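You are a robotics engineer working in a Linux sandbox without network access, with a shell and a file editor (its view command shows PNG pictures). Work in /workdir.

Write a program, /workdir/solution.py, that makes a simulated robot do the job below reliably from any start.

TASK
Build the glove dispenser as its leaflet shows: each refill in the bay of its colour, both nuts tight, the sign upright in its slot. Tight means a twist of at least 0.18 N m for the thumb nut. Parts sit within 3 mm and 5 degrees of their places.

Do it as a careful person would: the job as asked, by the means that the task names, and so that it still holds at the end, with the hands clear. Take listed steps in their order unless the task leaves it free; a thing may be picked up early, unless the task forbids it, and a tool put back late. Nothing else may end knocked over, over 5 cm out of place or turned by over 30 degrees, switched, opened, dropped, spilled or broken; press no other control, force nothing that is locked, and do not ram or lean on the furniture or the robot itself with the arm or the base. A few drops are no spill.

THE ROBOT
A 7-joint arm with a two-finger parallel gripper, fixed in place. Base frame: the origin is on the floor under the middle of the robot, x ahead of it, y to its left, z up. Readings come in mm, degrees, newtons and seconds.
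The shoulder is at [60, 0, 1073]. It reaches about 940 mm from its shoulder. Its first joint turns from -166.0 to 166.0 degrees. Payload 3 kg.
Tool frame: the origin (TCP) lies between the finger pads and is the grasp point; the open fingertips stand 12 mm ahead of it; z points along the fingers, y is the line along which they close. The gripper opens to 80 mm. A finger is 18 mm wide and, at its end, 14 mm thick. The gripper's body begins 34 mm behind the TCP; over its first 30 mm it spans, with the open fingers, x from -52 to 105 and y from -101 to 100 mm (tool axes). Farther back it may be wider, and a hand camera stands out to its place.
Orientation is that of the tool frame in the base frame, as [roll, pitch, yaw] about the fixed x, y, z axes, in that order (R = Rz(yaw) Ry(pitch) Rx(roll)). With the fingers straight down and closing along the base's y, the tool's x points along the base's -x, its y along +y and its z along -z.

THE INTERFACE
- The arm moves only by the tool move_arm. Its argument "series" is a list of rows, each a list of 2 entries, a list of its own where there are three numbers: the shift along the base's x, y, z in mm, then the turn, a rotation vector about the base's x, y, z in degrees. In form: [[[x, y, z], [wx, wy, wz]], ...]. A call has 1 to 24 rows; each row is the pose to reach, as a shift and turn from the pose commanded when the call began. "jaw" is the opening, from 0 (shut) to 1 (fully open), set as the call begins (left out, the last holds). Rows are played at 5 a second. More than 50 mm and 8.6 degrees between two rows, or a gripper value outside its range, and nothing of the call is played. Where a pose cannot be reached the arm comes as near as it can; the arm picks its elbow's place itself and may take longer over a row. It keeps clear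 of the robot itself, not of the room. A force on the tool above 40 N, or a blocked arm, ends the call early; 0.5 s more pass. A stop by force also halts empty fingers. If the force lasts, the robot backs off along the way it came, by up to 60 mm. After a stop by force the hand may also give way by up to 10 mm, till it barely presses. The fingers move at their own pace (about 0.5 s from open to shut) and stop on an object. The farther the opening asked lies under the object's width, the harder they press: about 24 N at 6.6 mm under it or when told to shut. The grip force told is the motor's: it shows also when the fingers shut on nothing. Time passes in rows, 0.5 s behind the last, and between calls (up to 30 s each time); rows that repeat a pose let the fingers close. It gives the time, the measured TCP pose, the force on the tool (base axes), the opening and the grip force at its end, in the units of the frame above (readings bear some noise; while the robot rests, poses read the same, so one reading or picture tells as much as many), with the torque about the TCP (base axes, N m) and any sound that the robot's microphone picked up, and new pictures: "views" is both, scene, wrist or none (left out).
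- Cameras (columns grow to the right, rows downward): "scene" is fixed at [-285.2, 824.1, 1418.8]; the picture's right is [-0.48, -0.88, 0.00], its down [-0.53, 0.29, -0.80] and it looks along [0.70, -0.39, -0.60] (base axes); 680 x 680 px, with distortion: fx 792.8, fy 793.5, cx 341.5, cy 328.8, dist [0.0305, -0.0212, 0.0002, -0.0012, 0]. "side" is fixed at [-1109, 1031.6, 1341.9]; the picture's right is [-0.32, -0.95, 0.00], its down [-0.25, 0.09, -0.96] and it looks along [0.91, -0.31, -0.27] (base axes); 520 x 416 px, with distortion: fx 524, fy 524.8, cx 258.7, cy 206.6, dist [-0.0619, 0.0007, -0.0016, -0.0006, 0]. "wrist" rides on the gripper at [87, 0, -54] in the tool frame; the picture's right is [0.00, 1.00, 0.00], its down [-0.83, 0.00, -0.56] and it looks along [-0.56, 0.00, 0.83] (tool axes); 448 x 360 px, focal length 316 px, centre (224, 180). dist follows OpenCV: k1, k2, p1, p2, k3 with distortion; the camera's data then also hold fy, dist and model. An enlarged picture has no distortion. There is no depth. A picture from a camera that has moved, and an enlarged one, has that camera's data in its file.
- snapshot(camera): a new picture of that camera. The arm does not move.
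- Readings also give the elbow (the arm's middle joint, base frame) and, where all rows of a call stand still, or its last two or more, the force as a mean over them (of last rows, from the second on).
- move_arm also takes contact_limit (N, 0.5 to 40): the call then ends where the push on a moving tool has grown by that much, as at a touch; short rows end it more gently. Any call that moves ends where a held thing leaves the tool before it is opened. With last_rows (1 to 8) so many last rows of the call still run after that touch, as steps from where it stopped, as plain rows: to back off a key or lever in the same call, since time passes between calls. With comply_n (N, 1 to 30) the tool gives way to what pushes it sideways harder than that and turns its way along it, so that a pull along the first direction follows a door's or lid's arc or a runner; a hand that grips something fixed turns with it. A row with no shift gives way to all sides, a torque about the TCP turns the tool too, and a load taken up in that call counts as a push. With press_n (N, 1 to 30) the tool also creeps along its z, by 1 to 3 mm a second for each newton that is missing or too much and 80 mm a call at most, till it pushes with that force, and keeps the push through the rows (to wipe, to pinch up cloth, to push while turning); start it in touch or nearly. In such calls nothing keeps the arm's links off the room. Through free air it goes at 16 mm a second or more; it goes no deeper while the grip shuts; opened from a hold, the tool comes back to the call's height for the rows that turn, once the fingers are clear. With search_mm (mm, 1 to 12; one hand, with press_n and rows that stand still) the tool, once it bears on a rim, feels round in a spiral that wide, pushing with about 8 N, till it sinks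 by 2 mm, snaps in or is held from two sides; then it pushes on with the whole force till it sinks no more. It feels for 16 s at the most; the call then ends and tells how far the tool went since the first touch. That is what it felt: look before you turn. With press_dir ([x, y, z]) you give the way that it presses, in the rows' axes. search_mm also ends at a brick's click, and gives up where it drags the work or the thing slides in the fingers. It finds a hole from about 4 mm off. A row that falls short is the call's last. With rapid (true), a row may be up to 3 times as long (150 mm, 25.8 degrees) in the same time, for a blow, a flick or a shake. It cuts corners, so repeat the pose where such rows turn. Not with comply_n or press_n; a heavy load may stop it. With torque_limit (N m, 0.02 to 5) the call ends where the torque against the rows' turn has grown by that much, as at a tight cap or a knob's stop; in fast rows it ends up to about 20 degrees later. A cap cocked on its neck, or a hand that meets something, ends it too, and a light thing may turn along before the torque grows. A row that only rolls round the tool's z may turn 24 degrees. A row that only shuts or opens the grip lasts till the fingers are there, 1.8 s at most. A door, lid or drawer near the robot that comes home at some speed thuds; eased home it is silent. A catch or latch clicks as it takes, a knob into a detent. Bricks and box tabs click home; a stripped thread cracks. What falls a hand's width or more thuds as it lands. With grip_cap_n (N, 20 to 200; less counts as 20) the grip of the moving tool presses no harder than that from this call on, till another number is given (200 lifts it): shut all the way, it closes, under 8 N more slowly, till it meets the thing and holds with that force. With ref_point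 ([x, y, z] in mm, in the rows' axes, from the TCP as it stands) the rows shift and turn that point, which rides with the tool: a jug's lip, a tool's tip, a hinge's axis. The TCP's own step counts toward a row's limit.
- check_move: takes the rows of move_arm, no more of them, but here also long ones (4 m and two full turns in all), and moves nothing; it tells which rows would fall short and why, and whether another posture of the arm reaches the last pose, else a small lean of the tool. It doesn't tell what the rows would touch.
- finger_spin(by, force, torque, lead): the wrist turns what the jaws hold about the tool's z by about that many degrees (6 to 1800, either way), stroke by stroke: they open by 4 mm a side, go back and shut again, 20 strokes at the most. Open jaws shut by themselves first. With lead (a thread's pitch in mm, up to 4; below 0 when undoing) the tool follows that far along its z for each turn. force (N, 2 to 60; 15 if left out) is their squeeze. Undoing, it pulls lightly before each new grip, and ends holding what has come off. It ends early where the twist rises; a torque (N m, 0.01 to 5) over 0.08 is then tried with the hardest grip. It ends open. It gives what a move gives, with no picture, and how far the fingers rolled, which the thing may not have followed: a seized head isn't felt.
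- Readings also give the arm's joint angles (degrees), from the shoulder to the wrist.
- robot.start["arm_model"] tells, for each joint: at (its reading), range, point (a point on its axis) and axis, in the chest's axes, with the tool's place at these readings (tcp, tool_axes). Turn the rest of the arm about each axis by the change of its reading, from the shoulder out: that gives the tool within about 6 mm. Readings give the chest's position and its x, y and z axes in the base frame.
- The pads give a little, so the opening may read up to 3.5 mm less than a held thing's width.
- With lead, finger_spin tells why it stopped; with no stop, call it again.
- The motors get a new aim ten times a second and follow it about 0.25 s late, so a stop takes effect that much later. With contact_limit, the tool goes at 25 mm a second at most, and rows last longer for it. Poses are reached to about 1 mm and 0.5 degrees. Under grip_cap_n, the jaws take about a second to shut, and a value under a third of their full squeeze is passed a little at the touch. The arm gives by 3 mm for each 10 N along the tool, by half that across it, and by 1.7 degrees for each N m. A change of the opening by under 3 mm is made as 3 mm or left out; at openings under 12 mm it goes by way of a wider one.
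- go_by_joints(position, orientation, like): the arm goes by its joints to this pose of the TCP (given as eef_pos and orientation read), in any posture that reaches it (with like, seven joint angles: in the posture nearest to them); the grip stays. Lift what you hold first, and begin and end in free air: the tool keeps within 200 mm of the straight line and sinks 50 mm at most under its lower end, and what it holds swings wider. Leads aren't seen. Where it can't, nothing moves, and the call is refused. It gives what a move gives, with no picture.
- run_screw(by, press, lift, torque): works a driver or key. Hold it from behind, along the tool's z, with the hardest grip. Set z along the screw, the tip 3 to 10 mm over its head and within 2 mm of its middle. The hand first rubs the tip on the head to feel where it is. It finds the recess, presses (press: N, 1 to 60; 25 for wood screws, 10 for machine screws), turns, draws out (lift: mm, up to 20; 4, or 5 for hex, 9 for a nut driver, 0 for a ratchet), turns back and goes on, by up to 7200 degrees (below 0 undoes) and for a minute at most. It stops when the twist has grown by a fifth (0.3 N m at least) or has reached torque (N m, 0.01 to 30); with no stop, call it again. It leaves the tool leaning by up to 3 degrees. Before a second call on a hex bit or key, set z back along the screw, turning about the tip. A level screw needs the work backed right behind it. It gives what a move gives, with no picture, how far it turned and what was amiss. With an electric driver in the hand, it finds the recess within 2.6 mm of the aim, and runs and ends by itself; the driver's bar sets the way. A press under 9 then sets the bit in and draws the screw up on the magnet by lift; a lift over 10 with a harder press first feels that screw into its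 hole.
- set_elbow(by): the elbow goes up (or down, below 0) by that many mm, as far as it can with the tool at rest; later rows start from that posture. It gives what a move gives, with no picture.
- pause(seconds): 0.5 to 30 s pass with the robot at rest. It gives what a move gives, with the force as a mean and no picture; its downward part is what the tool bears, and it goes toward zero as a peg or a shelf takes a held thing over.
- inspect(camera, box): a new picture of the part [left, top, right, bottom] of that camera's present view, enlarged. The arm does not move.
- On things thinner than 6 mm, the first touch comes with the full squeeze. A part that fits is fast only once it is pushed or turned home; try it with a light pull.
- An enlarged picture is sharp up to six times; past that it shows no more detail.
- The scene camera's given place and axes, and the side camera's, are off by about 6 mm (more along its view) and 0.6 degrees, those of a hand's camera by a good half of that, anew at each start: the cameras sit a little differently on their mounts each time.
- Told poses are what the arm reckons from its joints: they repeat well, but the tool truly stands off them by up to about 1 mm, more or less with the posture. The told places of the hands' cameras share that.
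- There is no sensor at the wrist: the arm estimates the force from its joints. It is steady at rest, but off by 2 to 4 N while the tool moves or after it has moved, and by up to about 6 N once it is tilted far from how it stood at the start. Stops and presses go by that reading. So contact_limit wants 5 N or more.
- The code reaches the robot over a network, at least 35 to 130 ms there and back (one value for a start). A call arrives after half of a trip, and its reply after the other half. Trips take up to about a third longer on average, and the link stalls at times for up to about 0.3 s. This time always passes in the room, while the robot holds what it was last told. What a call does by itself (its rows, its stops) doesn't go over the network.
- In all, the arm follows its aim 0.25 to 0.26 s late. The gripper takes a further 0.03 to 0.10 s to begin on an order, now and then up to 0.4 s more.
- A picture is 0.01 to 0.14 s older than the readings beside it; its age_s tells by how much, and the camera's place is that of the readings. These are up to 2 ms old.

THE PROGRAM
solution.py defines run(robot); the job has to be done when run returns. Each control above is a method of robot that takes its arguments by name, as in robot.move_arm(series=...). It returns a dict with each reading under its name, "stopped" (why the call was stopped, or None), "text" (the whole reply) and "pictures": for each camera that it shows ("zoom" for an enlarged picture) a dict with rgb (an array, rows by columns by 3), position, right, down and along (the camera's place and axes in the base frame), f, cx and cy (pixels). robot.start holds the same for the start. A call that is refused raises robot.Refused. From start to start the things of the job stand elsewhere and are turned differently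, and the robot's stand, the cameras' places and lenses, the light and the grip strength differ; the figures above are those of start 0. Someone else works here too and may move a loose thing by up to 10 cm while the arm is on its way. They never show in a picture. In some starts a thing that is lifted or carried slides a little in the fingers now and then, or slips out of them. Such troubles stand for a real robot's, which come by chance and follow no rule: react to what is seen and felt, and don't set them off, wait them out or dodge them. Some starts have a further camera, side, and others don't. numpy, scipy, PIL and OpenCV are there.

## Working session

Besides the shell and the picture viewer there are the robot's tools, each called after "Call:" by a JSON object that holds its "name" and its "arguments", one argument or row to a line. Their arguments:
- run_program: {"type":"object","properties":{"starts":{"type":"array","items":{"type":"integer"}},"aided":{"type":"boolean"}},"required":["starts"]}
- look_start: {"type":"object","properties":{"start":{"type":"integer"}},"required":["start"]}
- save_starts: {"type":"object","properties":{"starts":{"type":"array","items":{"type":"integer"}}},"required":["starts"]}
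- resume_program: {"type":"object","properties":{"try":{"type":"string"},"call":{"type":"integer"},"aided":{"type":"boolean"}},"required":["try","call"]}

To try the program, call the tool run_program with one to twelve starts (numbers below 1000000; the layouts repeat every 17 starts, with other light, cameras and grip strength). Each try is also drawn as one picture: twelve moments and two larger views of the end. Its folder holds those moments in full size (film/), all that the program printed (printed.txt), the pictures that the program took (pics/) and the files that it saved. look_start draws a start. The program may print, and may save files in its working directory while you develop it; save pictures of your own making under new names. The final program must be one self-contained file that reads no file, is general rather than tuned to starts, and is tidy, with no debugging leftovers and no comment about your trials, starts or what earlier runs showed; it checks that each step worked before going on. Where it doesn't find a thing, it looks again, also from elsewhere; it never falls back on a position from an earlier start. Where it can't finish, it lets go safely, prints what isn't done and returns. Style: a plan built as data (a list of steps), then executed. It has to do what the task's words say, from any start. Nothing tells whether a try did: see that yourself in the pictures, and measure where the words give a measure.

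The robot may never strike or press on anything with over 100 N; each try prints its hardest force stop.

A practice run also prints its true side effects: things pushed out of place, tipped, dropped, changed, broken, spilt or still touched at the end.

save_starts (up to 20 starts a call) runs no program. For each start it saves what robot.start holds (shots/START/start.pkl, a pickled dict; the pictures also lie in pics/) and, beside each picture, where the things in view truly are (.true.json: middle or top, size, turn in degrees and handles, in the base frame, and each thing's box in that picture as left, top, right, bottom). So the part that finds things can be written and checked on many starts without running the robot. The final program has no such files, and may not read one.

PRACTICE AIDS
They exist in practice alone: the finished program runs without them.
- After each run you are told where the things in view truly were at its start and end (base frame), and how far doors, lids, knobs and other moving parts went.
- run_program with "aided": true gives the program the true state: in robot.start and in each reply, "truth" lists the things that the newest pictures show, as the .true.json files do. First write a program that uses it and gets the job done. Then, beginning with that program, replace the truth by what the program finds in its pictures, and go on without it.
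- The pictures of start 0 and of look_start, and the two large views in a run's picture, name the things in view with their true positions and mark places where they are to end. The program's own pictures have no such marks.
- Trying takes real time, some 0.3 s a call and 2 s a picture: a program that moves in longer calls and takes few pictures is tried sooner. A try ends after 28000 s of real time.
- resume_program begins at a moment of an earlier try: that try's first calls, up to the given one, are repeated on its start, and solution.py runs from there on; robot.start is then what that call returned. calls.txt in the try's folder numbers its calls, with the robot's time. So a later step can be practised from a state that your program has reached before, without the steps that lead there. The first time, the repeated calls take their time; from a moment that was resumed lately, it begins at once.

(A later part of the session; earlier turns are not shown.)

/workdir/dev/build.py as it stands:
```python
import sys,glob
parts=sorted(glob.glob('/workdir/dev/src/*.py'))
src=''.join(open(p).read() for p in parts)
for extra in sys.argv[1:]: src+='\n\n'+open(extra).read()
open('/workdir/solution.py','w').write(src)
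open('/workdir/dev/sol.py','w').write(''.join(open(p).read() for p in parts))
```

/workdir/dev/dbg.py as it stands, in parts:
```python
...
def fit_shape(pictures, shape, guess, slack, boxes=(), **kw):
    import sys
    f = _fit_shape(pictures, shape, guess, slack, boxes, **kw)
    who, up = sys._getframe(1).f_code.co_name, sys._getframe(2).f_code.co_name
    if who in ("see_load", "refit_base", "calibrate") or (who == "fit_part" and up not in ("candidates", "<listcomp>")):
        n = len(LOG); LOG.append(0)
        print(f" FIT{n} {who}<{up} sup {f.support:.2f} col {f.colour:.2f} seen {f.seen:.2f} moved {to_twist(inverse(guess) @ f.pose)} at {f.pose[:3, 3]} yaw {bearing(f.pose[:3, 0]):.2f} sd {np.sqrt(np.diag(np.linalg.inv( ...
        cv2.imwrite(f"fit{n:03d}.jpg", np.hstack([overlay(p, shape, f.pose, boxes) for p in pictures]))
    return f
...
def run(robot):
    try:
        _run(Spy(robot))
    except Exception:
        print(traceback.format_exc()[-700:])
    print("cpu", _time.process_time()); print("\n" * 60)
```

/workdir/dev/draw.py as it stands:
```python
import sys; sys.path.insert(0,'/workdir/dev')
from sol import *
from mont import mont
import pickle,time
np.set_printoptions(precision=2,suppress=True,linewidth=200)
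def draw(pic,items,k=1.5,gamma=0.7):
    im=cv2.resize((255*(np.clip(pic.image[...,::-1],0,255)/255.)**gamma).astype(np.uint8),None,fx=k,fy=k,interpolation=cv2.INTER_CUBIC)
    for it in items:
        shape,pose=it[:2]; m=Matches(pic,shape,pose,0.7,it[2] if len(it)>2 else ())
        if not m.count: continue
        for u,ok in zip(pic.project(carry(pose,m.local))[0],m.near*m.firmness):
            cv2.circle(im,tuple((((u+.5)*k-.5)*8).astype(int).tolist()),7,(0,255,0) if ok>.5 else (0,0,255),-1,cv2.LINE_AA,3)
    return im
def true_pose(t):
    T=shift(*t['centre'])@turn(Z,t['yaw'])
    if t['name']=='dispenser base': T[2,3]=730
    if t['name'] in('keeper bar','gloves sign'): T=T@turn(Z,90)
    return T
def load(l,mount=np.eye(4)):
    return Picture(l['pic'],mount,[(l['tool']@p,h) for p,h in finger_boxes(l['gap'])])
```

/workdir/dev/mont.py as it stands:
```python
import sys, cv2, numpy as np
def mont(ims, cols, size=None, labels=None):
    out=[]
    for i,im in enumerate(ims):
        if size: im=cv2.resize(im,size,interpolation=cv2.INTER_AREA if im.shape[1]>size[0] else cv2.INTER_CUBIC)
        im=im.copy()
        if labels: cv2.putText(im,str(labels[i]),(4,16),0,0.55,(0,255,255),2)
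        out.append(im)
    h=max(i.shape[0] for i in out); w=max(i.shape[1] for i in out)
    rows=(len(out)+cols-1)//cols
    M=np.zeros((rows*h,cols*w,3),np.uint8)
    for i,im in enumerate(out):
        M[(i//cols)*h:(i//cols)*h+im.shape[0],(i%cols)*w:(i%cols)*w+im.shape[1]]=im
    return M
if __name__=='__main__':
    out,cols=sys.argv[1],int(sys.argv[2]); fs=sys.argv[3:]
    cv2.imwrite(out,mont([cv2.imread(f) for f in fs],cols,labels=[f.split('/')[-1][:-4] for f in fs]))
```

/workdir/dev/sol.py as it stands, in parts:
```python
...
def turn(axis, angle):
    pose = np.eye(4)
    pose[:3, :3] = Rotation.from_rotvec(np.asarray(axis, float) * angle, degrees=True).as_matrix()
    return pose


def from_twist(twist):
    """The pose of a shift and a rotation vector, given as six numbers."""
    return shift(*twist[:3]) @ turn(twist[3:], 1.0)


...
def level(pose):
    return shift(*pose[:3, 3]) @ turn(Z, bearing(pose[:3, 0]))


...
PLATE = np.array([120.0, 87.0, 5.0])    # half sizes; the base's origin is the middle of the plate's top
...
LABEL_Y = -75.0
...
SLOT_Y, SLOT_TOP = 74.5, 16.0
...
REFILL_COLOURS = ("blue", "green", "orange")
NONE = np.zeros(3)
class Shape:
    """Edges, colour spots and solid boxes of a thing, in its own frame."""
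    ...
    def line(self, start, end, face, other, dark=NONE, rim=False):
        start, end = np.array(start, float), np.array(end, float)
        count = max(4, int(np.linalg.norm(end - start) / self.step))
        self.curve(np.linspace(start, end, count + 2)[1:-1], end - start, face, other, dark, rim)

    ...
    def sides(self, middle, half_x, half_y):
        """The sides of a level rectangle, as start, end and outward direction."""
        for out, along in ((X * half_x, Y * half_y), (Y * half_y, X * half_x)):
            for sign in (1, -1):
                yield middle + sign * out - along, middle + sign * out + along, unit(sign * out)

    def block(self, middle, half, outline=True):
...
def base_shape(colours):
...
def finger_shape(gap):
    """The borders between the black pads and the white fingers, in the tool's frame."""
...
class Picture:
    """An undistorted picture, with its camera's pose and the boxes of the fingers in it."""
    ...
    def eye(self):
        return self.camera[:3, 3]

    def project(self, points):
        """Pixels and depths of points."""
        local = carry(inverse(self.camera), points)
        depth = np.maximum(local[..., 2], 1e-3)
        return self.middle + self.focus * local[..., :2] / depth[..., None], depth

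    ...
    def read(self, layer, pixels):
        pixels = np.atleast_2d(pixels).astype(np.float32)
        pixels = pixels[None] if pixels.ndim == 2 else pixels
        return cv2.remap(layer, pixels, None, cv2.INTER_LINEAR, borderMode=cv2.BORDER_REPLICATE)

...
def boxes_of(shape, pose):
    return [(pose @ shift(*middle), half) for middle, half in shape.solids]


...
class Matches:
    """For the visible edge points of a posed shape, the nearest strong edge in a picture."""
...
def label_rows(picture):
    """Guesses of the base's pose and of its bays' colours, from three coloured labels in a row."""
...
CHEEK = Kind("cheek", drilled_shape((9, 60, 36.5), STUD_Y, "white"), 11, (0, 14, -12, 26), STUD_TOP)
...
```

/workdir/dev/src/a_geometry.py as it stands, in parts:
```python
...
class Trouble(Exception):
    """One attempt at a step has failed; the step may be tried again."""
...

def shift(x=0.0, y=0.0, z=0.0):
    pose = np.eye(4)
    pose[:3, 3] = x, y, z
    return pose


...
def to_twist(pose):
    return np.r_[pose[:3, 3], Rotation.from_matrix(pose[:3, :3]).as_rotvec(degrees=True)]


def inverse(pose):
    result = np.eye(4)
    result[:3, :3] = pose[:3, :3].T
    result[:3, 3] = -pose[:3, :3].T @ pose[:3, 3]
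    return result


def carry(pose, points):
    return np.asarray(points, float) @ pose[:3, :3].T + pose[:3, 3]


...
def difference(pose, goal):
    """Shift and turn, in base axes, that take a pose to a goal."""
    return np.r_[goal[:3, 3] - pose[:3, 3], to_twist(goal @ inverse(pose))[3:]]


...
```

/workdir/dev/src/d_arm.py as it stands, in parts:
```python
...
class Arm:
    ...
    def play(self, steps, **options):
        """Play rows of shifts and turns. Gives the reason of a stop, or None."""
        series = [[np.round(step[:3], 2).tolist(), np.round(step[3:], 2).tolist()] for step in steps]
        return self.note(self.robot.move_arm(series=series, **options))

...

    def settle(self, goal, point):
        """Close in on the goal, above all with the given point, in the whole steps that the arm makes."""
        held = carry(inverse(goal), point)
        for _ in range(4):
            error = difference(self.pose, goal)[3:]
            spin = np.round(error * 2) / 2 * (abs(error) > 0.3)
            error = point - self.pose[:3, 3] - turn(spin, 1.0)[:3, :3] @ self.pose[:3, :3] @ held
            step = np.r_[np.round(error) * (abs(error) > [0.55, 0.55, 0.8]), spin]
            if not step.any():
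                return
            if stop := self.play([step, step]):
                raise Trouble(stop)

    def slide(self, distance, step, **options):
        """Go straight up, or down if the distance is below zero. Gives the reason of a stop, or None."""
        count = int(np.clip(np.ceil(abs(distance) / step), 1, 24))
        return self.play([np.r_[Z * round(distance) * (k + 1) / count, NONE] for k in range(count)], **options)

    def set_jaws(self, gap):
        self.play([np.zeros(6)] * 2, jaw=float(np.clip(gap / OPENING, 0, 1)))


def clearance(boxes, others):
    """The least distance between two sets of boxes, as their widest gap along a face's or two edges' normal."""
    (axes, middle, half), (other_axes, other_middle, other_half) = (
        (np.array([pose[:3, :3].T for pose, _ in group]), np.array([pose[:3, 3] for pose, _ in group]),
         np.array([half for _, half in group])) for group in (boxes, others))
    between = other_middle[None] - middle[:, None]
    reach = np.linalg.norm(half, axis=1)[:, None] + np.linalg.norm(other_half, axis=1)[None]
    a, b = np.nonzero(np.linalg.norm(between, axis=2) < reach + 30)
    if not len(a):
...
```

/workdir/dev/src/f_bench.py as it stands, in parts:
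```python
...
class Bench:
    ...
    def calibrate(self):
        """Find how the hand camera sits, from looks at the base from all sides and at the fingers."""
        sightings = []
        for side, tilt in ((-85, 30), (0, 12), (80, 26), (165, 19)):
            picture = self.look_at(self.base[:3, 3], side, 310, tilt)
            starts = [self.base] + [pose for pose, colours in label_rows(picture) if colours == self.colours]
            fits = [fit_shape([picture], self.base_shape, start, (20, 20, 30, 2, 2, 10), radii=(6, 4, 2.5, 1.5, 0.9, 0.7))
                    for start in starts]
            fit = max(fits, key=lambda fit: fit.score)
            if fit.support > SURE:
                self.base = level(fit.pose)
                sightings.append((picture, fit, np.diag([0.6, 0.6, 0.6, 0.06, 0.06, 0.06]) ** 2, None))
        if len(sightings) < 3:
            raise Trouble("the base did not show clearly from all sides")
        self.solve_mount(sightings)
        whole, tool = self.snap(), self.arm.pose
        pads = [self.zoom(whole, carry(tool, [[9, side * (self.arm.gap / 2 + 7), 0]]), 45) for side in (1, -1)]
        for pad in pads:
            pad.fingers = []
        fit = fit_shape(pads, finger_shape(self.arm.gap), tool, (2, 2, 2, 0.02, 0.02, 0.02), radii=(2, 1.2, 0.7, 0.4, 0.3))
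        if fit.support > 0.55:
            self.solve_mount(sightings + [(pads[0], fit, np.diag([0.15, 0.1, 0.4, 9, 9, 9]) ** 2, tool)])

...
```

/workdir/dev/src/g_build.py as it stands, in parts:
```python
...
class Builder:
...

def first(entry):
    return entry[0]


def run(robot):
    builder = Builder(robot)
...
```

```bash
cd /workdir && python - <<'E'
p='dev/src/d_arm.py'; s=open(p).read()
a=s.index('    def settle'); b=s.index('    def set_jaws')
s=s[:a]+'''    def settle(self, goal, point):
        """Close in on the goal's orientation, then on the place of the given point, as well as the arm resolves them."""
        held = carry(inverse(goal), point)
        self.creep(lambda: np.r_[NONE, difference(self.pose, goal)[3:]], 0.27)
        self.creep(lambda: np.r_[(point - carry(self.pose, held)) * [1, 1, 0], NONE], 0.45)

    def creep(self, error, enough):
        """The arm answers in steps, so ask for a part of the error at a time and keep the best of the answers."""
        asked, answers = np.zeros(6), []
        for _ in range(6):
            answers.append((np.linalg.norm(error()), asked))
            if answers[-1][0] < enough:
                return
            step = error() * (1.0 if answers[-1][0] > 4 * enough else 0.6)
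            asked = asked + step
            self.nudge(step)
        best = min(answers, key=first)
        if best[0] < np.linalg.norm(error()) - 0.2 * enough:
            self.nudge(best[1] - asked)

    def nudge(self, step):
        if stop := self.play([step, step]):
            raise Trouble(stop)

    def slide(self, distance, step, **options):
        """Go straight up, or down if the distance is below zero. Gives the reason of a stop, or None."""
        count = int(np.clip(np.ceil(abs(distance) / step), 1, 24))
        return self.play([np.r_[Z * distance * (k + 1) / count, NONE] for k in range(count)], **options)

'''+s[b:]
s=s.replace("[[np.round(step[:3], 2).tolist(), np.round(step[3:], 2).tolist()]","[[np.round(step[:3], 1).tolist(), np.round(step[3:], 1).tolist()]")
open(p,'w').write(s)
p='dev/src/f_bench.py'; s=open(p).read()
s=s.replace("((-85, 30), (0, 12), (80, 26), (165, 19))","((-85, 30), (0, 46), (0, 10), (80, 26), (165, 19))")
s=s.replace('''        fit = fit_shape(pads, finger_shape(self.arm.gap), tool, (2, 2, 2, 0.02, 0.02, 0.02), radii=(2, 1.2, 0.7, 0.4, 0.3))
        if fit.support > 0.55:''','''        fits = [fit_shape(pads, finger_shape(self.arm.gap), tool @ shift(z=back), (2, 2, 2, 0.02, 0.02, 0.02),
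                          radii=(2, 1.2, 0.7, 0.4, 0.3)) for back in (0, 2, -2, 4, -4)]
        fit = max(fits, key=lambda fit: fit.support)
        if fit.support > 0.8:''')
open(p,'w').write(s)
p='dev/src/g_build.py'; s=open(p).read()
s=s.replace('''def first(entry):
    return entry[0]


''','')
open(p,'w').write(s)
p='dev/src/a_geometry.py'; s=open(p).read()
s=s.replace('''def shift(x''','''def first(entry):
    return entry[0]


def shift(x''',1)
open(p,'w').write(s)
p='dev/dbg.py'; s=open(p).read()
s=s.replace('if who in ("see_load", "refit_base", "calibrate") or','if who in ("see_load", "refit_base") or (who == "calibrate" and f.support > .7) or')
s=s.replace('''print("cpu", _time.process_time()); print("\\n" * 60)''','''print("cpu", _time.process_time()); print((" " * 60 + "\\n") * 60 + ".")''')
s=s.replace('''s[-1] if s else \'\'''','''s[-1] if s else \'\'''')
open(p,'w').write(s)
E
cat > dev/probe.py <<'E'
_insert = Builder.insert
def probe(self, seat):
    arm, bench = self.arm, self.bench; kind = bench.held.kind
    S = bench.base @ seat; foot = -Z * kind.shape.half[2]; top = arm.pose[2, 3]
    def where(): return carry(inverse(S), carry(arm.pose @ self.grip, foot) ) - foot
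    cur = np.zeros(3); good = []
    R = S[:3, :3]
    for off in [(0,0),(1,0),(2,0),(3,0),(-1,0),(-2,0),(-3,0),(0,1),(0,2),(0,3),(0,-1),(0,-2),(0,-3)]:
        o = R @ np.r_[off, 0] * 0.8
        arm.nudge(np.r_[o - cur, NONE]); cur = o
        w0 = where()
        stop = arm.slide(-9, 2, contact_limit=7); w1 = where()
        tl = to_twist(inverse(S) @ arm.pose @ self.grip)[3:]
        print("PROBE", kind.name, off, w0[:2], "->", w1[:2], "depth %.1f" % (kind.entry - w1[2]), "STOP" if stop else "free", tl, R.T @ arm.force)
        if not stop: good.append((w1[:2], o))
        arm.slide(top - arm.pose[2, 3], 4)
    m = np.mean([g[0] for g in good], 0) if good else np.zeros(2)
    o = min(good, key=lambda g: np.linalg.norm(g[0] - m))[1] if good else np.zeros(3)
    print("PROBE centre", m)
    arm.nudge(np.r_[o - cur, NONE])
    h = _insert(self, seat)
    if h > 3 and not kind.round: raise Trouble("not in %.1f" % h)
    return h
Builder.insert = probe
E
python dev/build.py dev/probe.py dev/dbg.py && python -c "import solution"
```

```text
(no output)
```

Call:
{"name": "run_program", "arguments": {
  "starts": [0],
  "aided": true
}}

```text
start 0: the program ran to its end; ended at 290 s after 196 calls; force stops 0; side effects: disp cheek0 is still touched; picture: runs/012_start0/film.png
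truly, at the start (base frame, mm): dispenser base middle [435.0, 480.0, 774.0], turned -47.0 degrees; side cheek middle [195.0, 643.0, 760.0], turned -41.0 degrees; side cheek middle [255.0, 591.0, 760.0], turned -41.0 degrees; blue glove refill middle [277.0, 778.0, 760.0], turned -41.0 degrees; green glove refill middle [327.0, 735.0, 760.0], turned -41.0 degrees; orange glove refill middle [377.0, 692.0, 760.0], turned -41.0 degrees; keeper bar middle [622.0, 351.0, 729.0], turned 37.0 degrees; gloves sign middle [730.0, 315.0, 791.0], turned 37.0 degrees; thumb nut middle [626.0, 245.0, 731.0], turned -53.0 degrees; thumb nut middle [578.0, 209.0, 731.0], turned -53.0 degrees
truly, at the end (base frame, mm): dispenser base middle [435.0, 480.0, 774.0], turned -47.0 degrees; side cheek middle [510.0, 399.0, 851.0], turned 133.0 degrees; side cheek middle [362.0, 560.0, 768.0], turned 133.0 degrees; blue glove refill middle [277.0, 778.0, 760.0], turned -41.0 degrees; green glove refill middle [327.0, 735.0, 760.0], turned -41.0 degrees; orange glove refill middle [377.0, 692.0, 760.0], turned -41.0 degrees; keeper bar middle [622.0, 351.0, 729.0], turned 37.0 degrees; gloves sign middle [730.0, 315.0, 791.0], turned 37.0 degrees; thumb nut middle [626.0, 245.0, 731.0], turned -53.0 degrees; thumb nut middle [578.0, 209.0, 731.0], turned -53.0 degrees; dispenser fittings tray middle [651.0, 313.0, 729.0], turned -53.0 degrees; glove dispenser leaflet middle [862.0, 561.0, 853.0], turned -45.0 degrees; refill tray middle [276.0, 676.0, 725.0], turned -41.0 degrees
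truly, parts that move: upper organiser drawer slides from 0 (shut) to 145 (open) mm: 0 at the start, 0 to 0 on the way, 0 at the end; lower organiser drawer slides from 0 (shut) to 145 (open) mm: 0 at the start, 0 to 0 on the way, 0 at the end
                                                         
                                                            
                                                            
                                                            
                                                            
                                                            
                                                            
                                                            
                                                            
                                                            
                                                            
                                                            
                                                            
                                                            
                                                            
                                                            
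                                                            
                                                            
                                                            
                                                            
                                                            
                                                            
                                                            
                                                            
                                                            
                                                            
                                                            
                                                            
                                                            
                                                            
                                                            
                                                            
                                                            
                                                            
                                                            
                                                            
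                                                            
                                                            
                                                            
                                                            
                                                            
.
```

```bash
cd /workdir/runs/012_start0 && grep -v "^  #\|stopped in row" printed.txt | grep -v '^ *$' | cut -c1-200 | head -120
```

```text
> find_base
> calibrate
 FIT0 calibrate<w sup 0.91 col 1.00 seen 0.90 moved [-0.32 -0.09  0.77  0.41 -0.37 -0.03] at [432.17 481.95 731.98] yaw -47.30 sd [0.09 0.06 0.16 0.07 0.06 0.04]
 FIT1 calibrate<w sup 0.84 col 1.00 seen 0.82 moved [ 2.61 -0.28 -0.36  0.52  0.05  0.07] at [433.74 479.85 731.61] yaw -47.23 sd [0.09 0.11 0.14 0.09 0.08 0.05]
 FIT2 calibrate<w sup 0.84 col 1.00 seen 0.82 moved [-0.14  0.32  0.13  0.52  0.05  0.09] at [433.74 479.85 731.61] yaw -47.23 sd [0.09 0.11 0.14 0.09 0.08 0.05]
 FIT3 calibrate<w sup 0.92 col 1.00 seen 0.86 moved [ 0.33  1.42  0.35  0.51 -0.09 -0.08] at [435.01 480.57 731.96] yaw -47.31 sd [0.06 0.05 0.17 0.09 0.15 0.04]
 FIT4 calibrate<w sup 0.93 col 1.00 seen 0.86 moved [-0.08 -0.03  0.71  0.51 -0.09 -0.09] at [435.01 480.57 731.97] yaw -47.31 sd [0.06 0.05 0.17 0.09 0.15 0.04]
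 FIT5 calibrate<w sup 0.84 col 0.96 seen 0.99 moved [-1.18  1.77 -1.7   0.95  1.29 -0.59] at [435.51 482.64 730.26] yaw -47.89 sd [0.09 0.08 0.19 0.07 0.08 0.04]
 FIT6 calibrate<w sup 0.95 col 0.96 seen 0.99 moved [-1.22 -0.4  -1.94  0.25  0.32 -0.01] at [436.2  482.67 731.6 ] yaw -47.45 sd [0.07 0.07 0.15 0.06 0.06 0.03]
 FIT7 calibrate<w sup 0.95 col 0.81 seen 0.96 moved [-4.24 -0.45  1.1   0.03  0.04  0.07] at [433.   485.48 732.7 ] yaw -47.38 sd [0.06 0.06 0.12 0.07 0.07 0.03]
 FIT8 calibrate<w sup 0.95 col 0.81 seen 0.96 moved [-0.63  1.01  0.1   0.03  0.05  0.26] at [433.01 485.48 732.7 ] yaw -47.38 sd [0.06 0.06 0.12 0.07 0.07 0.03]
 FIT9 calibrate<w sup 1.00 col 1.00 seen 0.50 moved [ 0.9  -0.83  1.27 -0.   -0.    0.  ] at [459.96 504.29 948.42] yaw 37.00 sd [0.07 0.07 0.12 0.02 0.02 0.02]
 FIT10 calibrate<w sup 1.00 col 1.00 seen 0.50 moved [ 0.9  -0.83 -0.69 -0.    0.    0.  ] at [459.97 504.29 948.38] yaw 37.00 sd [0.07 0.07 0.12 0.02 0.02 0.02]
 FIT11 calibrate<w sup 1.00 col 1.00 seen 0.50 moved [ 0.9  -0.83 -2.66 -0.    0.    0.  ] at [459.97 504.29 948.35] yaw 37.00 sd [0.07 0.07 0.12 0.02 0.02 0.02]
 MOUNT [ 2.64  3.25  1.85  0.35 -0.04  0.02] BASE [433.69 482.83 730.92] -47.363353921657364
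> survey
 PARTS [('cheek', [255.1, 593.7, 759.9]), ('cheek', [194.7, 646.2, 759.6]), ('blue refill', [277.1, 781.7, 759.0]), ('green refill', [327.1, 737.8, 760.3]), ('orange refill', [377.6, 695.2, 758.8]), (
> fit cheek
 GRASP cheek cost 0.17 gap 36.0 grip [-0.   0.  25.5] pitch 0 posture [176.38  22.79] [ 164.57 -160.68]
solution.py:1154: RuntimeWarning: invalid value encountered in arccos
  if name == "plan_grasp": print(f" GRASP {a[0].kind.name} cost {r.cost:.2f} gap {r.gap} grip {to_twist(inverse(r.grip))[:3]} pitch {np.degrees(np.arccos(-r.tool[2,2])):.0f} posture {np.array(self.arm
 GRASP cheek cost 0.17 gap 36.0 grip [-0.   0.  25.5] pitch nan posture [141.54  29.  ] [ 164.57 -160.68]
> take cheek
 GRASP cheek cost 0.17 gap 36.0 grip [-0.   0.  25.5] pitch 0 posture [176.38  22.79] [ 164.57 -160.68]
 FIT12 fit_part<take sup 1.00 col 1.00 seen 0.95 moved [ 1.21  0.11 -0.18  0.13 -0.09  0.14] at [254.09 594.41 759.75] yaw 139.15 sd [0.13 0.12 0.15 0.17 0.19 0.08]
 GRASP cheek cost 0.17 gap 36.0 grip [-0.   0.  25.5] pitch 0 posture [175.99  22.76] [ 164.57 -160.68]
> line_up
 FIT13 see_load<line_up sup 0.94 col 1.00 seen 0.63 moved [-0.03  1.92 -0.34 -0.23 -0.37 -0.02] at [361.84 564.73 880.32] yaw -46.97 sd [0.15 0.16 0.27 0.11 0.12 0.21]
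 FIT14 refit_base<line_up sup 0.94 col 0.95 seen 0.42 moved [ 1.41 -1.56 -0.23  0.04 -0.02 -0.01] at [433.5  480.74 730.69] yaw -47.38 sd [0.06 0.09 0.16 0.07 0.07 0.05]
 FIT15 see_load<line_up sup 0.98 col 1.00 seen 0.63 moved [ 0.04  0.25 -0.15  0.16 -0.01  0.06] at [359.46 560.76 880.57] yaw -47.50 sd [0.14 0.15 0.29 0.11 0.13 0.19]
 FIT16 refit_base<line_up sup 0.94 col 0.96 seen 0.42 moved [ 0.04  0.32  0.73  0.02 -0.02 -0.02] at [433.76 480.93 731.42] yaw -47.40 sd [0.06 0.06 0.14 0.07 0.07 0.05]
> insert
PROBE cheek (0, 0) [ 0.25 -0.15] -> [ 0.38 -0.01] depth 5.3 free [ 0.07 -0.25 -0.01] [ 1.37  1.05 -0.7 ]
PROBE cheek (1, 0) [0.17 0.06] -> [ 0.75 -0.35] depth 5.2 free [ 0.07 -0.25 -0.11] [ 1.33  0.41 -0.9 ]
PROBE cheek (2, 0) [ 1.73 -0.02] -> [ 0.94 -0.19] depth 4.7 free [ 0.07 -0.05  0.1 ] [-1.38 -0.77 -0.3 ]
PROBE cheek (3, 0) [ 2.83 -0.89] -> [ 2.53 -0.05] depth 1.5 STOP [ 0.47 -0.25 -0.11] [1.29 1.4  0.7 ]
PROBE cheek (-1, 0) [-0.63 -0.68] -> [-1.2  -0.57] depth 5.2 free [-0.13  0.05 -0.1 ] [ 1.59  0.99 -1.  ]
PROBE cheek (-2, 0) [-1.82 -0.94] -> [-1.22 -0.28] depth 5.4 free [-0.13  0.05 -0.1 ] [ 0.18  0.79 -0.9 ]
PROBE cheek (-3, 0) [-2.32 -0.89] -> [-2.57  0.2 ] depth 1.3 STOP [ 0.17  0.05 -0.1 ] [0.68 0.74 0.7 ]
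PROBE cheek (0, 1) [-0.36 -0.02] -> [-0.43 -0.24] depth 2.1 STOP [ 0.07  0.05 -0.1 ] [ 1.25 -1.01 -0.1 ]
PROBE cheek (0, 2) [-0.47  0.89] -> [-0.38  1.88] depth 1.5 STOP [ 0.07  0.05 -0.1 ] [ 0.15 -0.28  0.7 ]
PROBE cheek (0, 3) [-0.36  1.61] -> [-0.43  2.78] depth 2.1 STOP [ 0.57  0.15 -0.1 ] [ 1.62  0.28 -0.9 ]
PROBE cheek (0, -1) [-0.05 -1.32] -> [ 0.07 -1.15] depth 5.0 free [ 0.07 -0.05 -0.1 ] [ 2.39  2.01 -0.6 ]
PROBE cheek (0, -2) [ 0.1  -1.85] -> [ 0.1  -1.75] depth 5.0 free [ 0.17 -0.05 -0.11] [ 1.95  0.79 -0.  ]
PROBE cheek (0, -3) [ 0.02 -3.02] -> [-0.08 -2.53] depth 5.5 free [ 0.17 -0.05 -0.11] [ 0.79  1.31 -0.9 ]
PROBE centre [-0.03 -0.86]
cheek height -0.5848904723285386
> let_go
> fit cheek
 GRASP cheek cost 0.58 gap 36.0 grip [-0.   0.  25.5] pitch nan posture [141.54  29.  ] [ 201.74 -180.74]
> take cheek
 GRASP cheek cost 0.58 gap 36.0 grip [-0.   0.  25.5] pitch nan posture [141.54  29.  ] [ 201.74 -180.74]
 FIT17 fit_part<take sup 1.00 col 1.00 seen 0.96 moved [ 1.13  1.15  0.52 -0.23 -0.09 -0.09] at [193.13 646.07 760.14] yaw 139.13 sd [0.13 0.12 0.14 0.17 0.18 0.07]
 GRASP cheek cost 0.58 gap 36.0 grip [-0.   0.  25.5] pitch 0 posture [142.06  29.22] [ 201.74 -180.74]
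> line_up
 FIT18 see_load<line_up sup 0.99 col 1.00 seen 0.64 moved [-0.45  1.61 -0.33 -0.08  0.6   0.42] at [508.22 402.66 881.12] yaw -46.86 sd [0.18 0.16 0.27 0.13 0.12 0.23]
 FIT19 refit_base<line_up sup 0.89 col 0.79 seen 0.39 moved [ 0.45 -0.32 -0.71  0.06 -0.02  0.44] at [433.83 480.39 730.72] yaw -46.96 sd [0.07 0.06 0.18 0.07 0.07 0.05]
> insert
PROBE cheek (0, 0) [ 0.42 -0.04] -> [ 0.34 -0.13] depth 4.9 free [0.2  0.25 0.2 ] [1.37 1.46 0.3 ]
PROBE cheek (1, 0) [0.27 0.24] -> [ 0.42 -0.19] depth 1.8 STOP [0.2  0.25 0.2 ] [ 2.23  1.06 -1.  ]
PROBE cheek (2, 0) [1.33 0.21] -> [ 0.78 -0.39] depth 1.8 STOP [0.2  0.25 0.2 ] [ 1.23  1.32 -0.2 ]
PROBE cheek (3, 0) [ 2.84 -0.66] -> [2.75 0.29] depth 0.8 STOP [0.5  0.25 0.2 ] [1.48 0.27 1.3 ]
PROBE cheek (-1, 0) [-0.57 -0.12] -> [-0.54 -0.27] depth 1.7 STOP [0.1  0.15 0.2 ] [ 1.55  0.19 -1.9 ]
PROBE cheek (-2, 0) [-1.47 -0.65] -> [-1.27 -0.7 ] depth 5.2 free [-0.    0.05  0.2 ] [ 1.6   0.69 -0.5 ]
PROBE cheek (-3, 0) [-2.63  0.02] -> [-2.48  0.06] depth 1.0 STOP [0.4  0.05 0.2 ] [0.67 1.16 0.7 ]
PROBE cheek (0, 1) [-0.12  0.17] -> [-0.06  0.09] depth 0.8 STOP [-0.1  -0.05  0.2 ] [ 1.78  1.62 -0.51]
PROBE cheek (0, 2) [0.62 1.11] -> [0.59 2.39] depth 1.0 STOP [ 0.3  -0.05  0.2 ] [ 1.06  2.02 -0.31]
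PROBE cheek (0, 3) [0.53 2.18] -> [0.66 2.64] depth 1.3 STOP [ 0.6  -0.05  0.3 ] [ 0.45  1.36 -1.3 ]
PROBE cheek (0, -1) [ 0.86 -1.29] -> [ 0.56 -1.31] depth 5.2 free [ 0.1  -0.25  0.3 ] [ 0.34  2.56 -1.11]
PROBE cheek (0, -2) [ 0.74 -2.14] -> [ 0.23 -1.96] depth 5.1 free [ 0.1  -0.25  0.3 ] [ 1.88  0.84 -0.6 ]
PROBE cheek (0, -3) [ 0.62 -2.71] -> [ 0.39 -2.38] depth 5.3 free [ 0.1  -0.25  0.3 ] [ 2.68  0.09 -1.2 ]
PROBE centre [ 0.05 -1.3 ]
! insert: not in 82.7
! fit: not in 82.7
Traceback (most recent call last):
  File "solution.py", line 1165, in run
    _run(Spy(robot))
    ~~~~^^^^^^^^^^^^
  File "solution.py", line 1081, in run
    builder.fit(kind, seat)
    ~~~~~~~~~~~^^^^^^^^^^^^
  File "solution.py", line 1151, in w
    r = fn(self, *a, **k)
  File "solution.py", line 1058, in fit
    height = self.insert(seat)
  File "solution.py", line 1151, in w
    r = fn(self, *a, **k)
  File "solution.py", line 1106, in probe
    if h > 3 and not kind.round: raise Trouble("not in %.1f" % h)
                                 ^^^^^^^^^^^^^^^^^^^^^^^^^^^^^^^^
<run_path>.Trouble: not in 82.7
cpu 21.729329137
.
```

```bash
cd /workdir/runs/012_start0 && sed -i 's/print((" " \* 60 + "\\n") \* 60 + ".")/print("." + " " * 3000 + ".")/; s/np.arccos(-r.tool\[2,2\])/np.arccos(min(1,-r.tool[2,2]))/' ../../dev/dbg.py && ls pics | head -50 | tr '\n' ' '; cat pics/$(ls pics | grep zoom.json | sed -n 3p); grep -A22 "^> take" printed.txt | head -26 | cut -c1-190;  python ../../dev/mont.py ../../v/a.png 1 fit012.jpg fit015.jpg
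```

```text
000_scene.json 000_scene.png 000_side.json 000_side.png 000_wrist.json 000_wrist.png 001_scene.json 001_scene.png 003_wrist.json 003_wrist.png 006_wrist.json 006_wrist.png 008_wrist.json 008_wrist.png 011_wrist.json 011_wrist.png 013_wrist.json 013_wrist.png 014_wrist.json 014_wrist.png 015_zoom.json 015_zoom.png 016_zoom.json 016_zoom.png 019_wrist.json 019_wrist.png 021_wrist.json 021_wrist.png 024_wrist.json 024_wrist.png 026_wrist.json 026_wrist.png 029_wrist.json 029_wrist.png 032_wrist.json 032_wrist.png 034_wrist.json 034_wrist.png 037_wrist.json 037_wrist.png 039_wrist.json 039_wrist.png 043_wrist.json 043_wrist.png 046_wrist.json 046_wrist.png 048_wrist.json 048_wrist.png 051_wrist.json 051_wrist.png {"position": [423.5, 623.9, 960.1], "right": [0.6848, -0.7288, 0.0024], "down": [-0.6056, -0.5671, 0.5583], "along": [-0.4055, -0.3838, -0.8296], "f": 813.0, "cx": 238.1, "cy": 450.0, "age_s": 0.116}> take cheek
 GRASP cheek cost 0.17 gap 36.0 grip [-0.   0.  25.5] pitch 0 posture [176.38  22.79] [ 164.57 -160.68]
  #64 t124 move_a 13 [[-440.1, 191.0, -143.6], [0.1, -2.5, 97.2]] {'jaw': 1.0} -> [254.4, 593.4, 892.8] F[1.6, -0.1, 1.2] g79.9/0.0 q7 22.4 ez 1321 
  #65 t125 move_a 2 [[0.7, 0.3, -47.4], [0.3, 0.4, 0.1]] {'jaw': 1.0} -> [255.3, 594.3, 846.3] F[1.3, -0.7, -0.4] g79.9/0.0 q7 21.7 ez 1301 
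 FIT12 fit_part<take sup 1.00 col 1.00 seen 0.95 moved [ 1.21  0.11 -0.18  0.13 -0.09  0.14] at [254.09 594.41 759.75] yaw 139.15 sd [0.13 0.12 0.15 0.17 0.19 0.08]
 GRASP cheek cost 0.17 gap 36.0 grip [-0.   0.  25.5] pitch 0 posture [175.99  22.76] [ 164.57 -160.68]
  #67 t126 move_a 2 [[-1.2, 0.1, -30.0], [-0.1, -0.2, 0.4]] {'jaw': np.float64(0.45)} -> [254.3, 594.4, 815.8] F[2.1, -0.4, 1.5] g36.2/0.0 q7 21.3 ez 1287 
  #68 t129 move_a 7 [[-0.0, -0.0, -30.5], [0.0, 0.0, 0.0]] {'contact_limit': 7} -> [253.8, 595.2, 785.2] F[1.5, -1.2, 0.1] g36.2/0.0 q7 20.3 ez 1270 
  #69 t130 move_a 2 [[0.0, 0.0, 0.0], [0.0, 0.0, 0.0]] {'jaw': 0.0} -> [253.4, 594.2, 784.9] F[1.4, -0.5, 0.1] g18.1/24.2 q7 20.3 ez 1270 
  #70 t132 move_a 5 [[0.0, 0.0, 25.0], [0.0, 0.0, 0.0]]  -> [253.6, 594.5, 810.5] F[2.5, -0.7, -1.0] g18.1/23.7 q7 20.5 ez 1284 
> line_up
  #71 t133 move_a 5 [[0.0, 0.0, 137.1], [0.0, 0.0, 0.0]]  -> [253.4, 593.9, 947.8] F[0.7, 0.7, -1.3] g18.1/23.8 q7 21.8 ez 1339 
  #72 t138 move_a 22 [[98.2, -28.2, -0.2], [-0.1, 0.1, 159.0]]  -> [352.1, 566.2, 947.3] F[0.7, -0.3, -1.6] g18.1/23.8 q7 -139.8 ez 1330 
  #73 t139 move_a 2 [[8.9, -2.6, -0.0], [-0.0, -0.0, 14.5]]  -> [360.9, 563.8, 946.5] F[0.4, 0.3, -1.0] g18.1/24.1 q7 -154.1 ez 1328 
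  #74 t140 move_a 2 [[-0.3, -0.6, -40.9], [0.1, -0.1, 0.2]]  -> [361.1, 563.4, 905.8] F[0.7, -0.6, -0.8] g18.1/24.0 q7 -153.4 ez 1315 
 FIT13 see_load<line_up sup 0.94 col 1.00 seen 0.63 moved [-0.03  1.92 -0.34 -0.23 -0.37 -0.02] at [361.84 564.73 880.32] yaw -46.97 sd [0.15 0.16 0.27 0.11 0.12 0.21]
 FIT14 refit_base<line_up sup 0.94 col 0.95 seen 0.42 moved [ 1.41 -1.56 -0.23  0.04 -0.02 -0.01] at [433.5  480.74 730.69] yaw -47.38 sd [0.06 0.09 0.16 0.07 0.07 0.05]
  #77 t141 move_a 1 [[-2.1, -3.9, -0.2], [0.2, 0.2, -0.4]]  -> [358.5, 559.3, 906.2] F[0.7, -0.5, -0.5] g18.1/24.2 q7 -152.9 ez 1318 
 FIT15 see_load<line_up sup 0.98 col 1.00 seen 0.63 moved [ 0.04  0.25 -0.15  0.16 -0.01  0.06] at [359.46 560.76 880.57] yaw -47.50 sd [0.14 0.15 0.29 0.11 0.13 0.19]
 FIT16 refit_base<line_up sup 0.94 col 0.96 seen 0.42 moved [ 0.04  0.32  0.73  0.02 -0.02 -0.02] at [433.76 480.93 731.42] yaw -47.40 sd [0.06 0.06 0.14 0.07 0.07 0.05]
  #80 t143 move_a 3 [[-0.0, -0.0, -11.7], [0.0, 0.0, 0.0]]  -> [358.8, 559.4, 894.3] F[1.8, -0.3, -0.7] g18.1/23.6 q7 -152.6 ez 1314 
> insert
  #81 t144 move_a 2 [[0.0, 0.0, 0.0], [0.0, 0.0, 0.0]]  -> [358.8, 559.5, 894.6] F[1.7, -0.3, -0.8] g18.1/24.1 q7 -152.6 ez 1314 
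--
> take cheek
 GRASP cheek cost 0.58 gap 36.0 grip [-0.   0.  25.5] pitch nan posture [141.54  29.  ] [ 201.74 -180.74]
```

View /workdir/v/a.png

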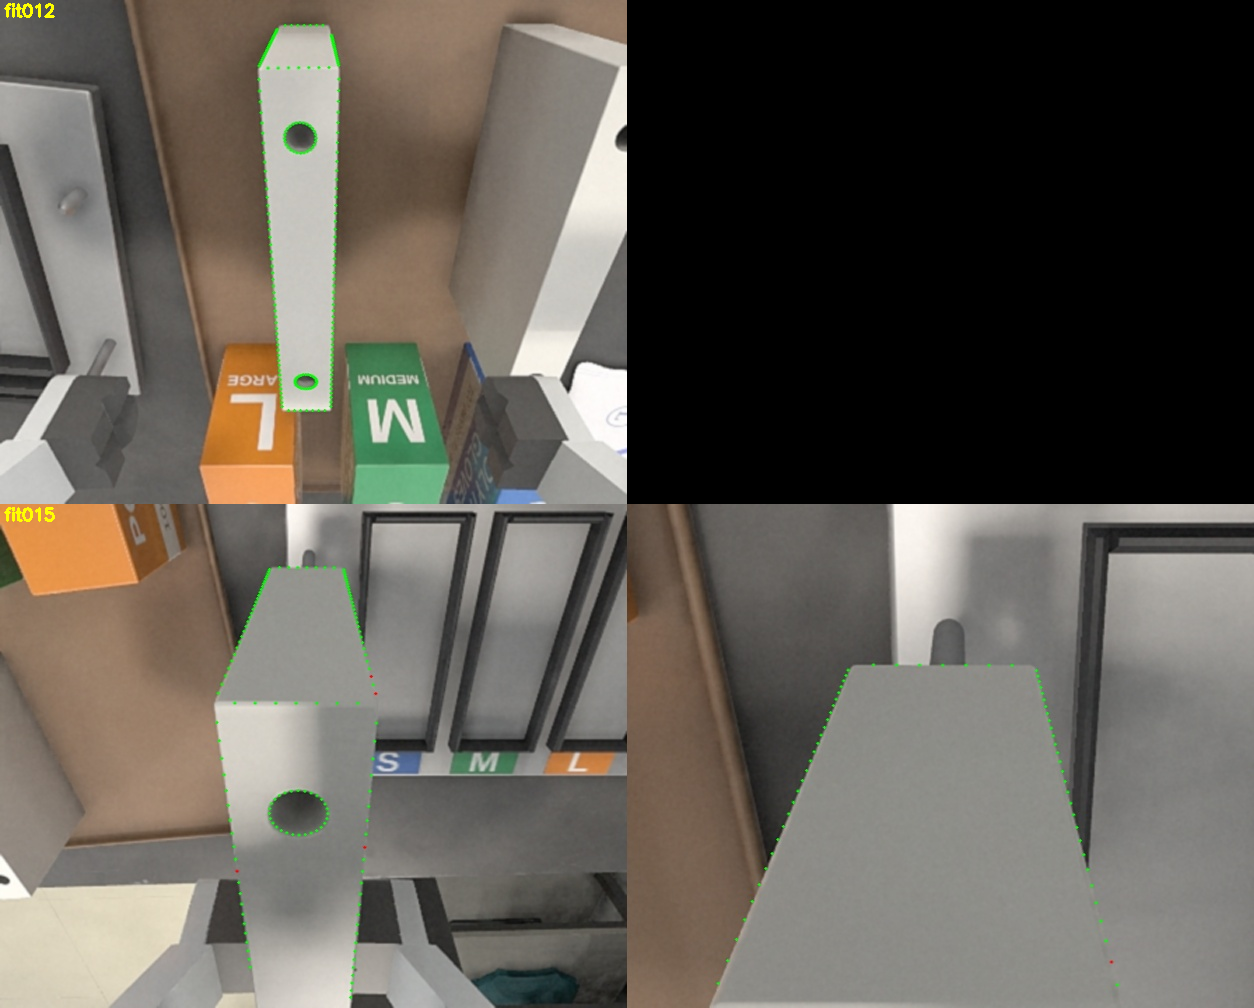

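```bash
cd /workdir && cat >> dev/draw.py <<'E'
import json,glob
def rpic(run,n,mount=np.eye(4),gap=None):
    f=[f for f in glob.glob(f'/workdir/runs/{run}/pics/{n:03d}_*.json') if 'true' not in f and ('wrist' in f or 'zoom' in f)][0]
    d=json.load(open(f)); d['rgb']=cv2.imread(f[:-4]+'png')[...,::-1]
    return Picture(d,mount)
E
cat > dev/v5.py <<'E'
from draw import *
run='012_start0'
BS=base_shape(REFILL_COLOURS)
obs=[]
for n in (3,6,8,11,13):
    p=rpic(run,n); F=[fit_shape([p],BS,g,(20,20,30,2,2,10),radii=(6,4,2.5,1.5,.9,.7)) for g,c in label_rows(p) if c==REFILL_COLOURS]
    obs.append((p,max(F,key=lambda f:f.score)))
def calib(obs,tp):
    B0=level(obs[0][1].pose)
    W=[np.linalg.cholesky(np.linalg.inv(np.linalg.inv(f.information)+np.diag([.3,.3,.3,.06,.06,.06])**2)).T for p,f in obs]
    def res(x):
        M=from_twist(x[:6]); B=B0@from_twist(x[6:])
        r=[w@difference(p.told@M@inverse(p.camera)@f.pose,B) for (p,f),w in zip(obs,W)]
        return np.concatenate(r+[x[:6]/[4,4,8,.4,.4,.4],x[9:11]/tp])
    s=least_squares(res,np.zeros(12)); 
    M,B=from_twist(s.x[:6]),B0@from_twist(s.x[6:])
    print(tp,'mount',s.x[:6],'base',B[:3,3],s.x[9:11],'rms',np.sqrt(np.mean(s.fun**2)))
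    return M,B
calib(obs,.03); M,B=calib(obs,1)
for p,f in obs: print(to_twist(inverse(B)@p.told@M@inverse(p.camera)@f.pose))
M=from_twist([2.64,3.25,1.85,0.35,-0.04,0.02])
CH=CHEEK.shape
for n,cg in ((75,(361.84,564.73,880.32,-46.97)),(78,(359.46,560.76,880.57,-47.5))):
  P=[rpic(run,n,M),rpic(run,n+1,M)]
  C=fit_shape(P,CH,shift(*cg[:3])@turn(Z,cg[3]),(3,3,3,2,2,2),radii=(2,1,.6,.4)).pose
  for t in (.02,.08,.3,2):
    f=fit_shape(P,BS,shift(433.6,480.8,731)@turn(Z,-47.4),(2,2,2,t,t,.6),boxes_of(CH,C),radii=(3,2,1.2,.8,.6,.6,.5))
    print(t,round(f.support,2),f.pose[:3,3],to_twist(inverse(level(f.pose))@f.pose)[3:],'tip in cheek',carry(inverse(C)@f.pose,[-109,44,97]),np.sqrt(np.diag(np.linalg.inv(f.information))))
E
python dev/v5.py
```

```text
0.03 mount [ 1.4   1.91  2.54  0.3   0.11 -0.2 ] base [433.75 482.66 729.87] [ 0.1  -0.02] rms 1.258980537121857
1 mount [ 1.4   1.93  2.48  0.3   0.11 -0.25] base [433.77 482.68 729.96] [ 0.28 -0.06] rms 0.8757553027599473
[ 0.36  0.59  0.03  0.03 -0.03  0.04]
[-0.23 -0.29  0.21 -0.02 -0.04  0.09]
[ 0.3  -0.12 -0.37 -0.08 -0.01  0.02]
[ 0.26 -0.22 -0.43 -0.02  0.09 -0.1 ]
[-0.7   0.02  0.49  0.04  0.05 -0.04]Traceback (most recent call last):
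  File "/workdir/dev/v5.py", line 24, in <module>
    P=[rpic(run,n,M),rpic(run,n+1,M)]
       ~~~~^^^^^^^^^
  File "/workdir/dev/draw.py", line 23, in rpic
    f=[f for f in glob.glob(f'/workdir/runs/{run}/pics/{n:03d}_*.json') if 'true' not in f and ('wrist' in f or 'zoom' in f)][0]
      ~~~~~~~~~~~~~~~~~~~~~~~~~~~~~~~~~~~~~~~~~~~~~~~~~~~~~~~~~~~~~~~~~~~~~~~~~~~~~~~~~~~~~~~~~~~~~~~~~~~~~~~~~~~~~~~~~~~~~~~^^^
IndexError: list index out of range
```

```bash
cd /workdir && ls runs/012_start0/pics | grep png | tail -14 | tr '\n' ' '; sed -n '72,80p' runs/012_start0/calls.txt | cut -c1-120
```

```text
066_wrist.png 068_wrist.png 071_wrist.png 073_wrist.png 076_wrist.png 078_wrist.png 082_wrist.png 093_wrist.png 094_zoom.png 096_wrist.png 097_zoom.png 153_wrist.png 169_wrist.png 170_zoom.png 72 138.0 s move_arm
73 138.9 s move_arm
74 139.9 s move_arm
75 139.9 s snapshot
76 140.0 s inspect
77 141.0 s move_arm
78 141.1 s snapshot
79 141.1 s inspect
80 142.6 s move_arm
```

```bash
cd /workdir && sed -i 's/((75,(361/((93,(361/; s/(78,(359/(96,(359/' dev/v5.py && python dev/v5.py | tail -8; grep PARTS runs/012_start0/printed.txt | cut -c200-
```

```text
0.02 0.94 [433.53 480.76 730.68] [ 0. -0.  0.] tip in cheek [  1.3   39.82 -52.68] [0.06 0.09 0.16 0.02 0.02 0.05]
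0.08 0.94 [433.52 480.75 730.69] [ 0.04 -0.02  0.  ] tip in cheek [  1.26  39.73 -52.68] [0.06 0.09 0.17 0.07 0.07 0.05]
0.3 0.93 [433.5  480.72 730.75] [ 0.22 -0.12  0.  ] tip in cheek [  1.08  39.35 -52.67] [0.06 0.09 0.19 0.12 0.13 0.05]
2 0.93 [433.49 480.73 730.79] [ 0.29 -0.16  0.  ] tip in cheek [  1.    39.22 -52.66] [0.06 0.09 0.2  0.13 0.14 0.05]
0.02 0.94 [433.77 480.95 731.43] [ 0. -0.  0.] tip in cheek [ -0.32  44.46 -52.33] [0.06 0.06 0.13 0.02 0.02 0.05]
0.08 0.94 [433.77 480.95 731.44] [ 0.03 -0.02  0.  ] tip in cheek [ -0.35  44.41 -52.32] [0.06 0.07 0.15 0.07 0.07 0.05]
0.3 0.94 [433.77 480.95 731.51] [ 0.12 -0.06  0.  ] tip in cheek [ -0.41  44.25 -52.26] [0.06 0.07 0.18 0.11 0.12 0.05]
2 0.94 [433.77 480.94 731.53] [ 0.15 -0.07  0.  ] tip in cheek [ -0.43  44.19 -52.24] [0.06 0.07 0.18 0.12 0.13 0.05]
('keeper bar', [621.6, 354.0, 729.5]), ('thumb nut', [628.6, 246.9, 732.8]), ('thumb nut', [580.2, 211.7, 732.7]), ('sign', [731.4, 317.0, 790.4])]
```

```bash
cd /workdir && cat > dev/v6.py <<'E'
from draw import *
BS=base_shape(REFILL_COLOURS)
def post(x,y,a,b):
    s=Shape(step=2); s.line((0,0,-500),(1,0,-500),Z,Z); s.posts=[(x,y,3.0,a,b)]; return s
def fence(x):
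    s=Shape(PLATE,step=4.); s.block(-Z * PLATE[2], PLATE, outline=False); s.fence(X*x,(21,59),(24.5,62.5),9.6); return s
def slot():
    s=Shape(PLATE,step=4.); s.fence(Y * SLOT_Y, (75.5, 2.25), (79.6, 6.25), SLOT_TOP - 1.6); return s
def plate():
    s=Shape(PLATE,step=4.)
    for start, end, out in s.sides(NONE, PLATE[0] - 0.2, PLATE[1] - 0.2): s.line(start, end, Z, out)
    return s
def labels():
    s=Shape(PLATE,step=4.)
    for x in (-60,0,60):
        for start, end, _ in s.sides(np.array([x, LABEL_Y, 0.8]), 20.1, 9.55): s.line(start, end, Z, Z)
    return s
sub={'stud-lo':post(-109,44,5,40),'stud-hi':post(-109,44,55,93),'stud+lo':post(109,44,5,40),'stud+hi':post(109,44,55,93),'f-':fence(-60),'f0':fence(0),'f+':fence(60),'slot':slot(),'plate':plate(),'labels':labels()}
R={k:[] for k in sub}
for s in (0,1,2,3,4,5,7,8,9):
    L=pickle.load(open(f'runs/009_start{s}/log.pkl','rb')); P=[]
    for l in L[5:]:
        p=load(l); f=max([fit_shape([p],BS,g,(20,20,30,2,2,10),radii=(6,4,2.5,1.5,.9,.7)) for g,c in label_rows(p) if c==REFILL_COLOURS],key=lambda f:f.score)
        T=inverse(f.pose); p.camera=T@p.camera; p.fingers=[(T@a,b) for a,b in p.fingers]; P.append(p)
    for k,sh in sub.items():
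        f=fit_shape(P,sh,np.eye(4),(2,2,2 if 'stud' not in k else .01,.001,.001,.001),boxes_of(BS,np.eye(4)),radii=(1.5,1,.7,.7))
        R[k].append(np.r_[f.pose[:3,3],f.support])
for k,v in R.items(): print(k,np.mean(v,0),np.std(v,0))
M=from_twist([2.64,3.25,1.85,0.35,-0.04,0.02])
p=rpic('012_start0',97,M)
B=shift(433.77,480.94,731.53)@turn(Z,-47.4)@from_twist([0,0,0,.15,-.07,0])
im=cv2.resize(p.image[...,::-1].astype(np.uint8),None,fx=3,fy=3,interpolation=cv2.INTER_CUBIC)
for u in p.project(carry(B,[[-109+3*np.cos(a),44+3*np.sin(a),0] for a in np.linspace(0,3.14,12)]))[0]: cv2.circle(im,tuple(((u+.5)*3-.5).astype(int).tolist()),1,(0,255,0),-1)
for u in Matches(p,BS,B,1,()).local:
    u=p.project(carry(B,u))[0]; cv2.circle(im,tuple(((u+.5)*3-.5).astype(int).tolist()),1,(0,255,255),-1)
cv2.imwrite('v/a.png',im[:500,400:])
E
python dev/v6.py
```

```text
stud-lo [-0.   -0.09  0.    0.78] [0.12 0.06 0.   0.08]
stud-hi [-0.   -0.    0.    0.76] [0.12 0.04 0.   0.05]
stud+lo [-0.02 -0.04  0.    0.73] [0.06 0.08 0.   0.08]
stud+hi [0.01 0.03 0.   0.69] [0.07 0.11 0.   0.11]
f- [-0.01 -0.01  0.16  0.94] [0.03 0.04 0.05 0.01]
f0 [-0.01  0.    0.16  0.87] [0.03 0.03 0.07 0.04]
f+ [-0.03 -0.    0.15  0.94] [0.04 0.04 0.04 0.01]
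slot [ 0.02 -0.02  0.27  0.68] [0.06 0.07 0.27 0.1 ]
plate [-0.05 -0.11 -0.28  0.98] [0.1  0.08 0.11 0.02]
labels [ 0.01  0.07 -0.05  0.9 ] [0.01 0.05 0.07 0.05]
```

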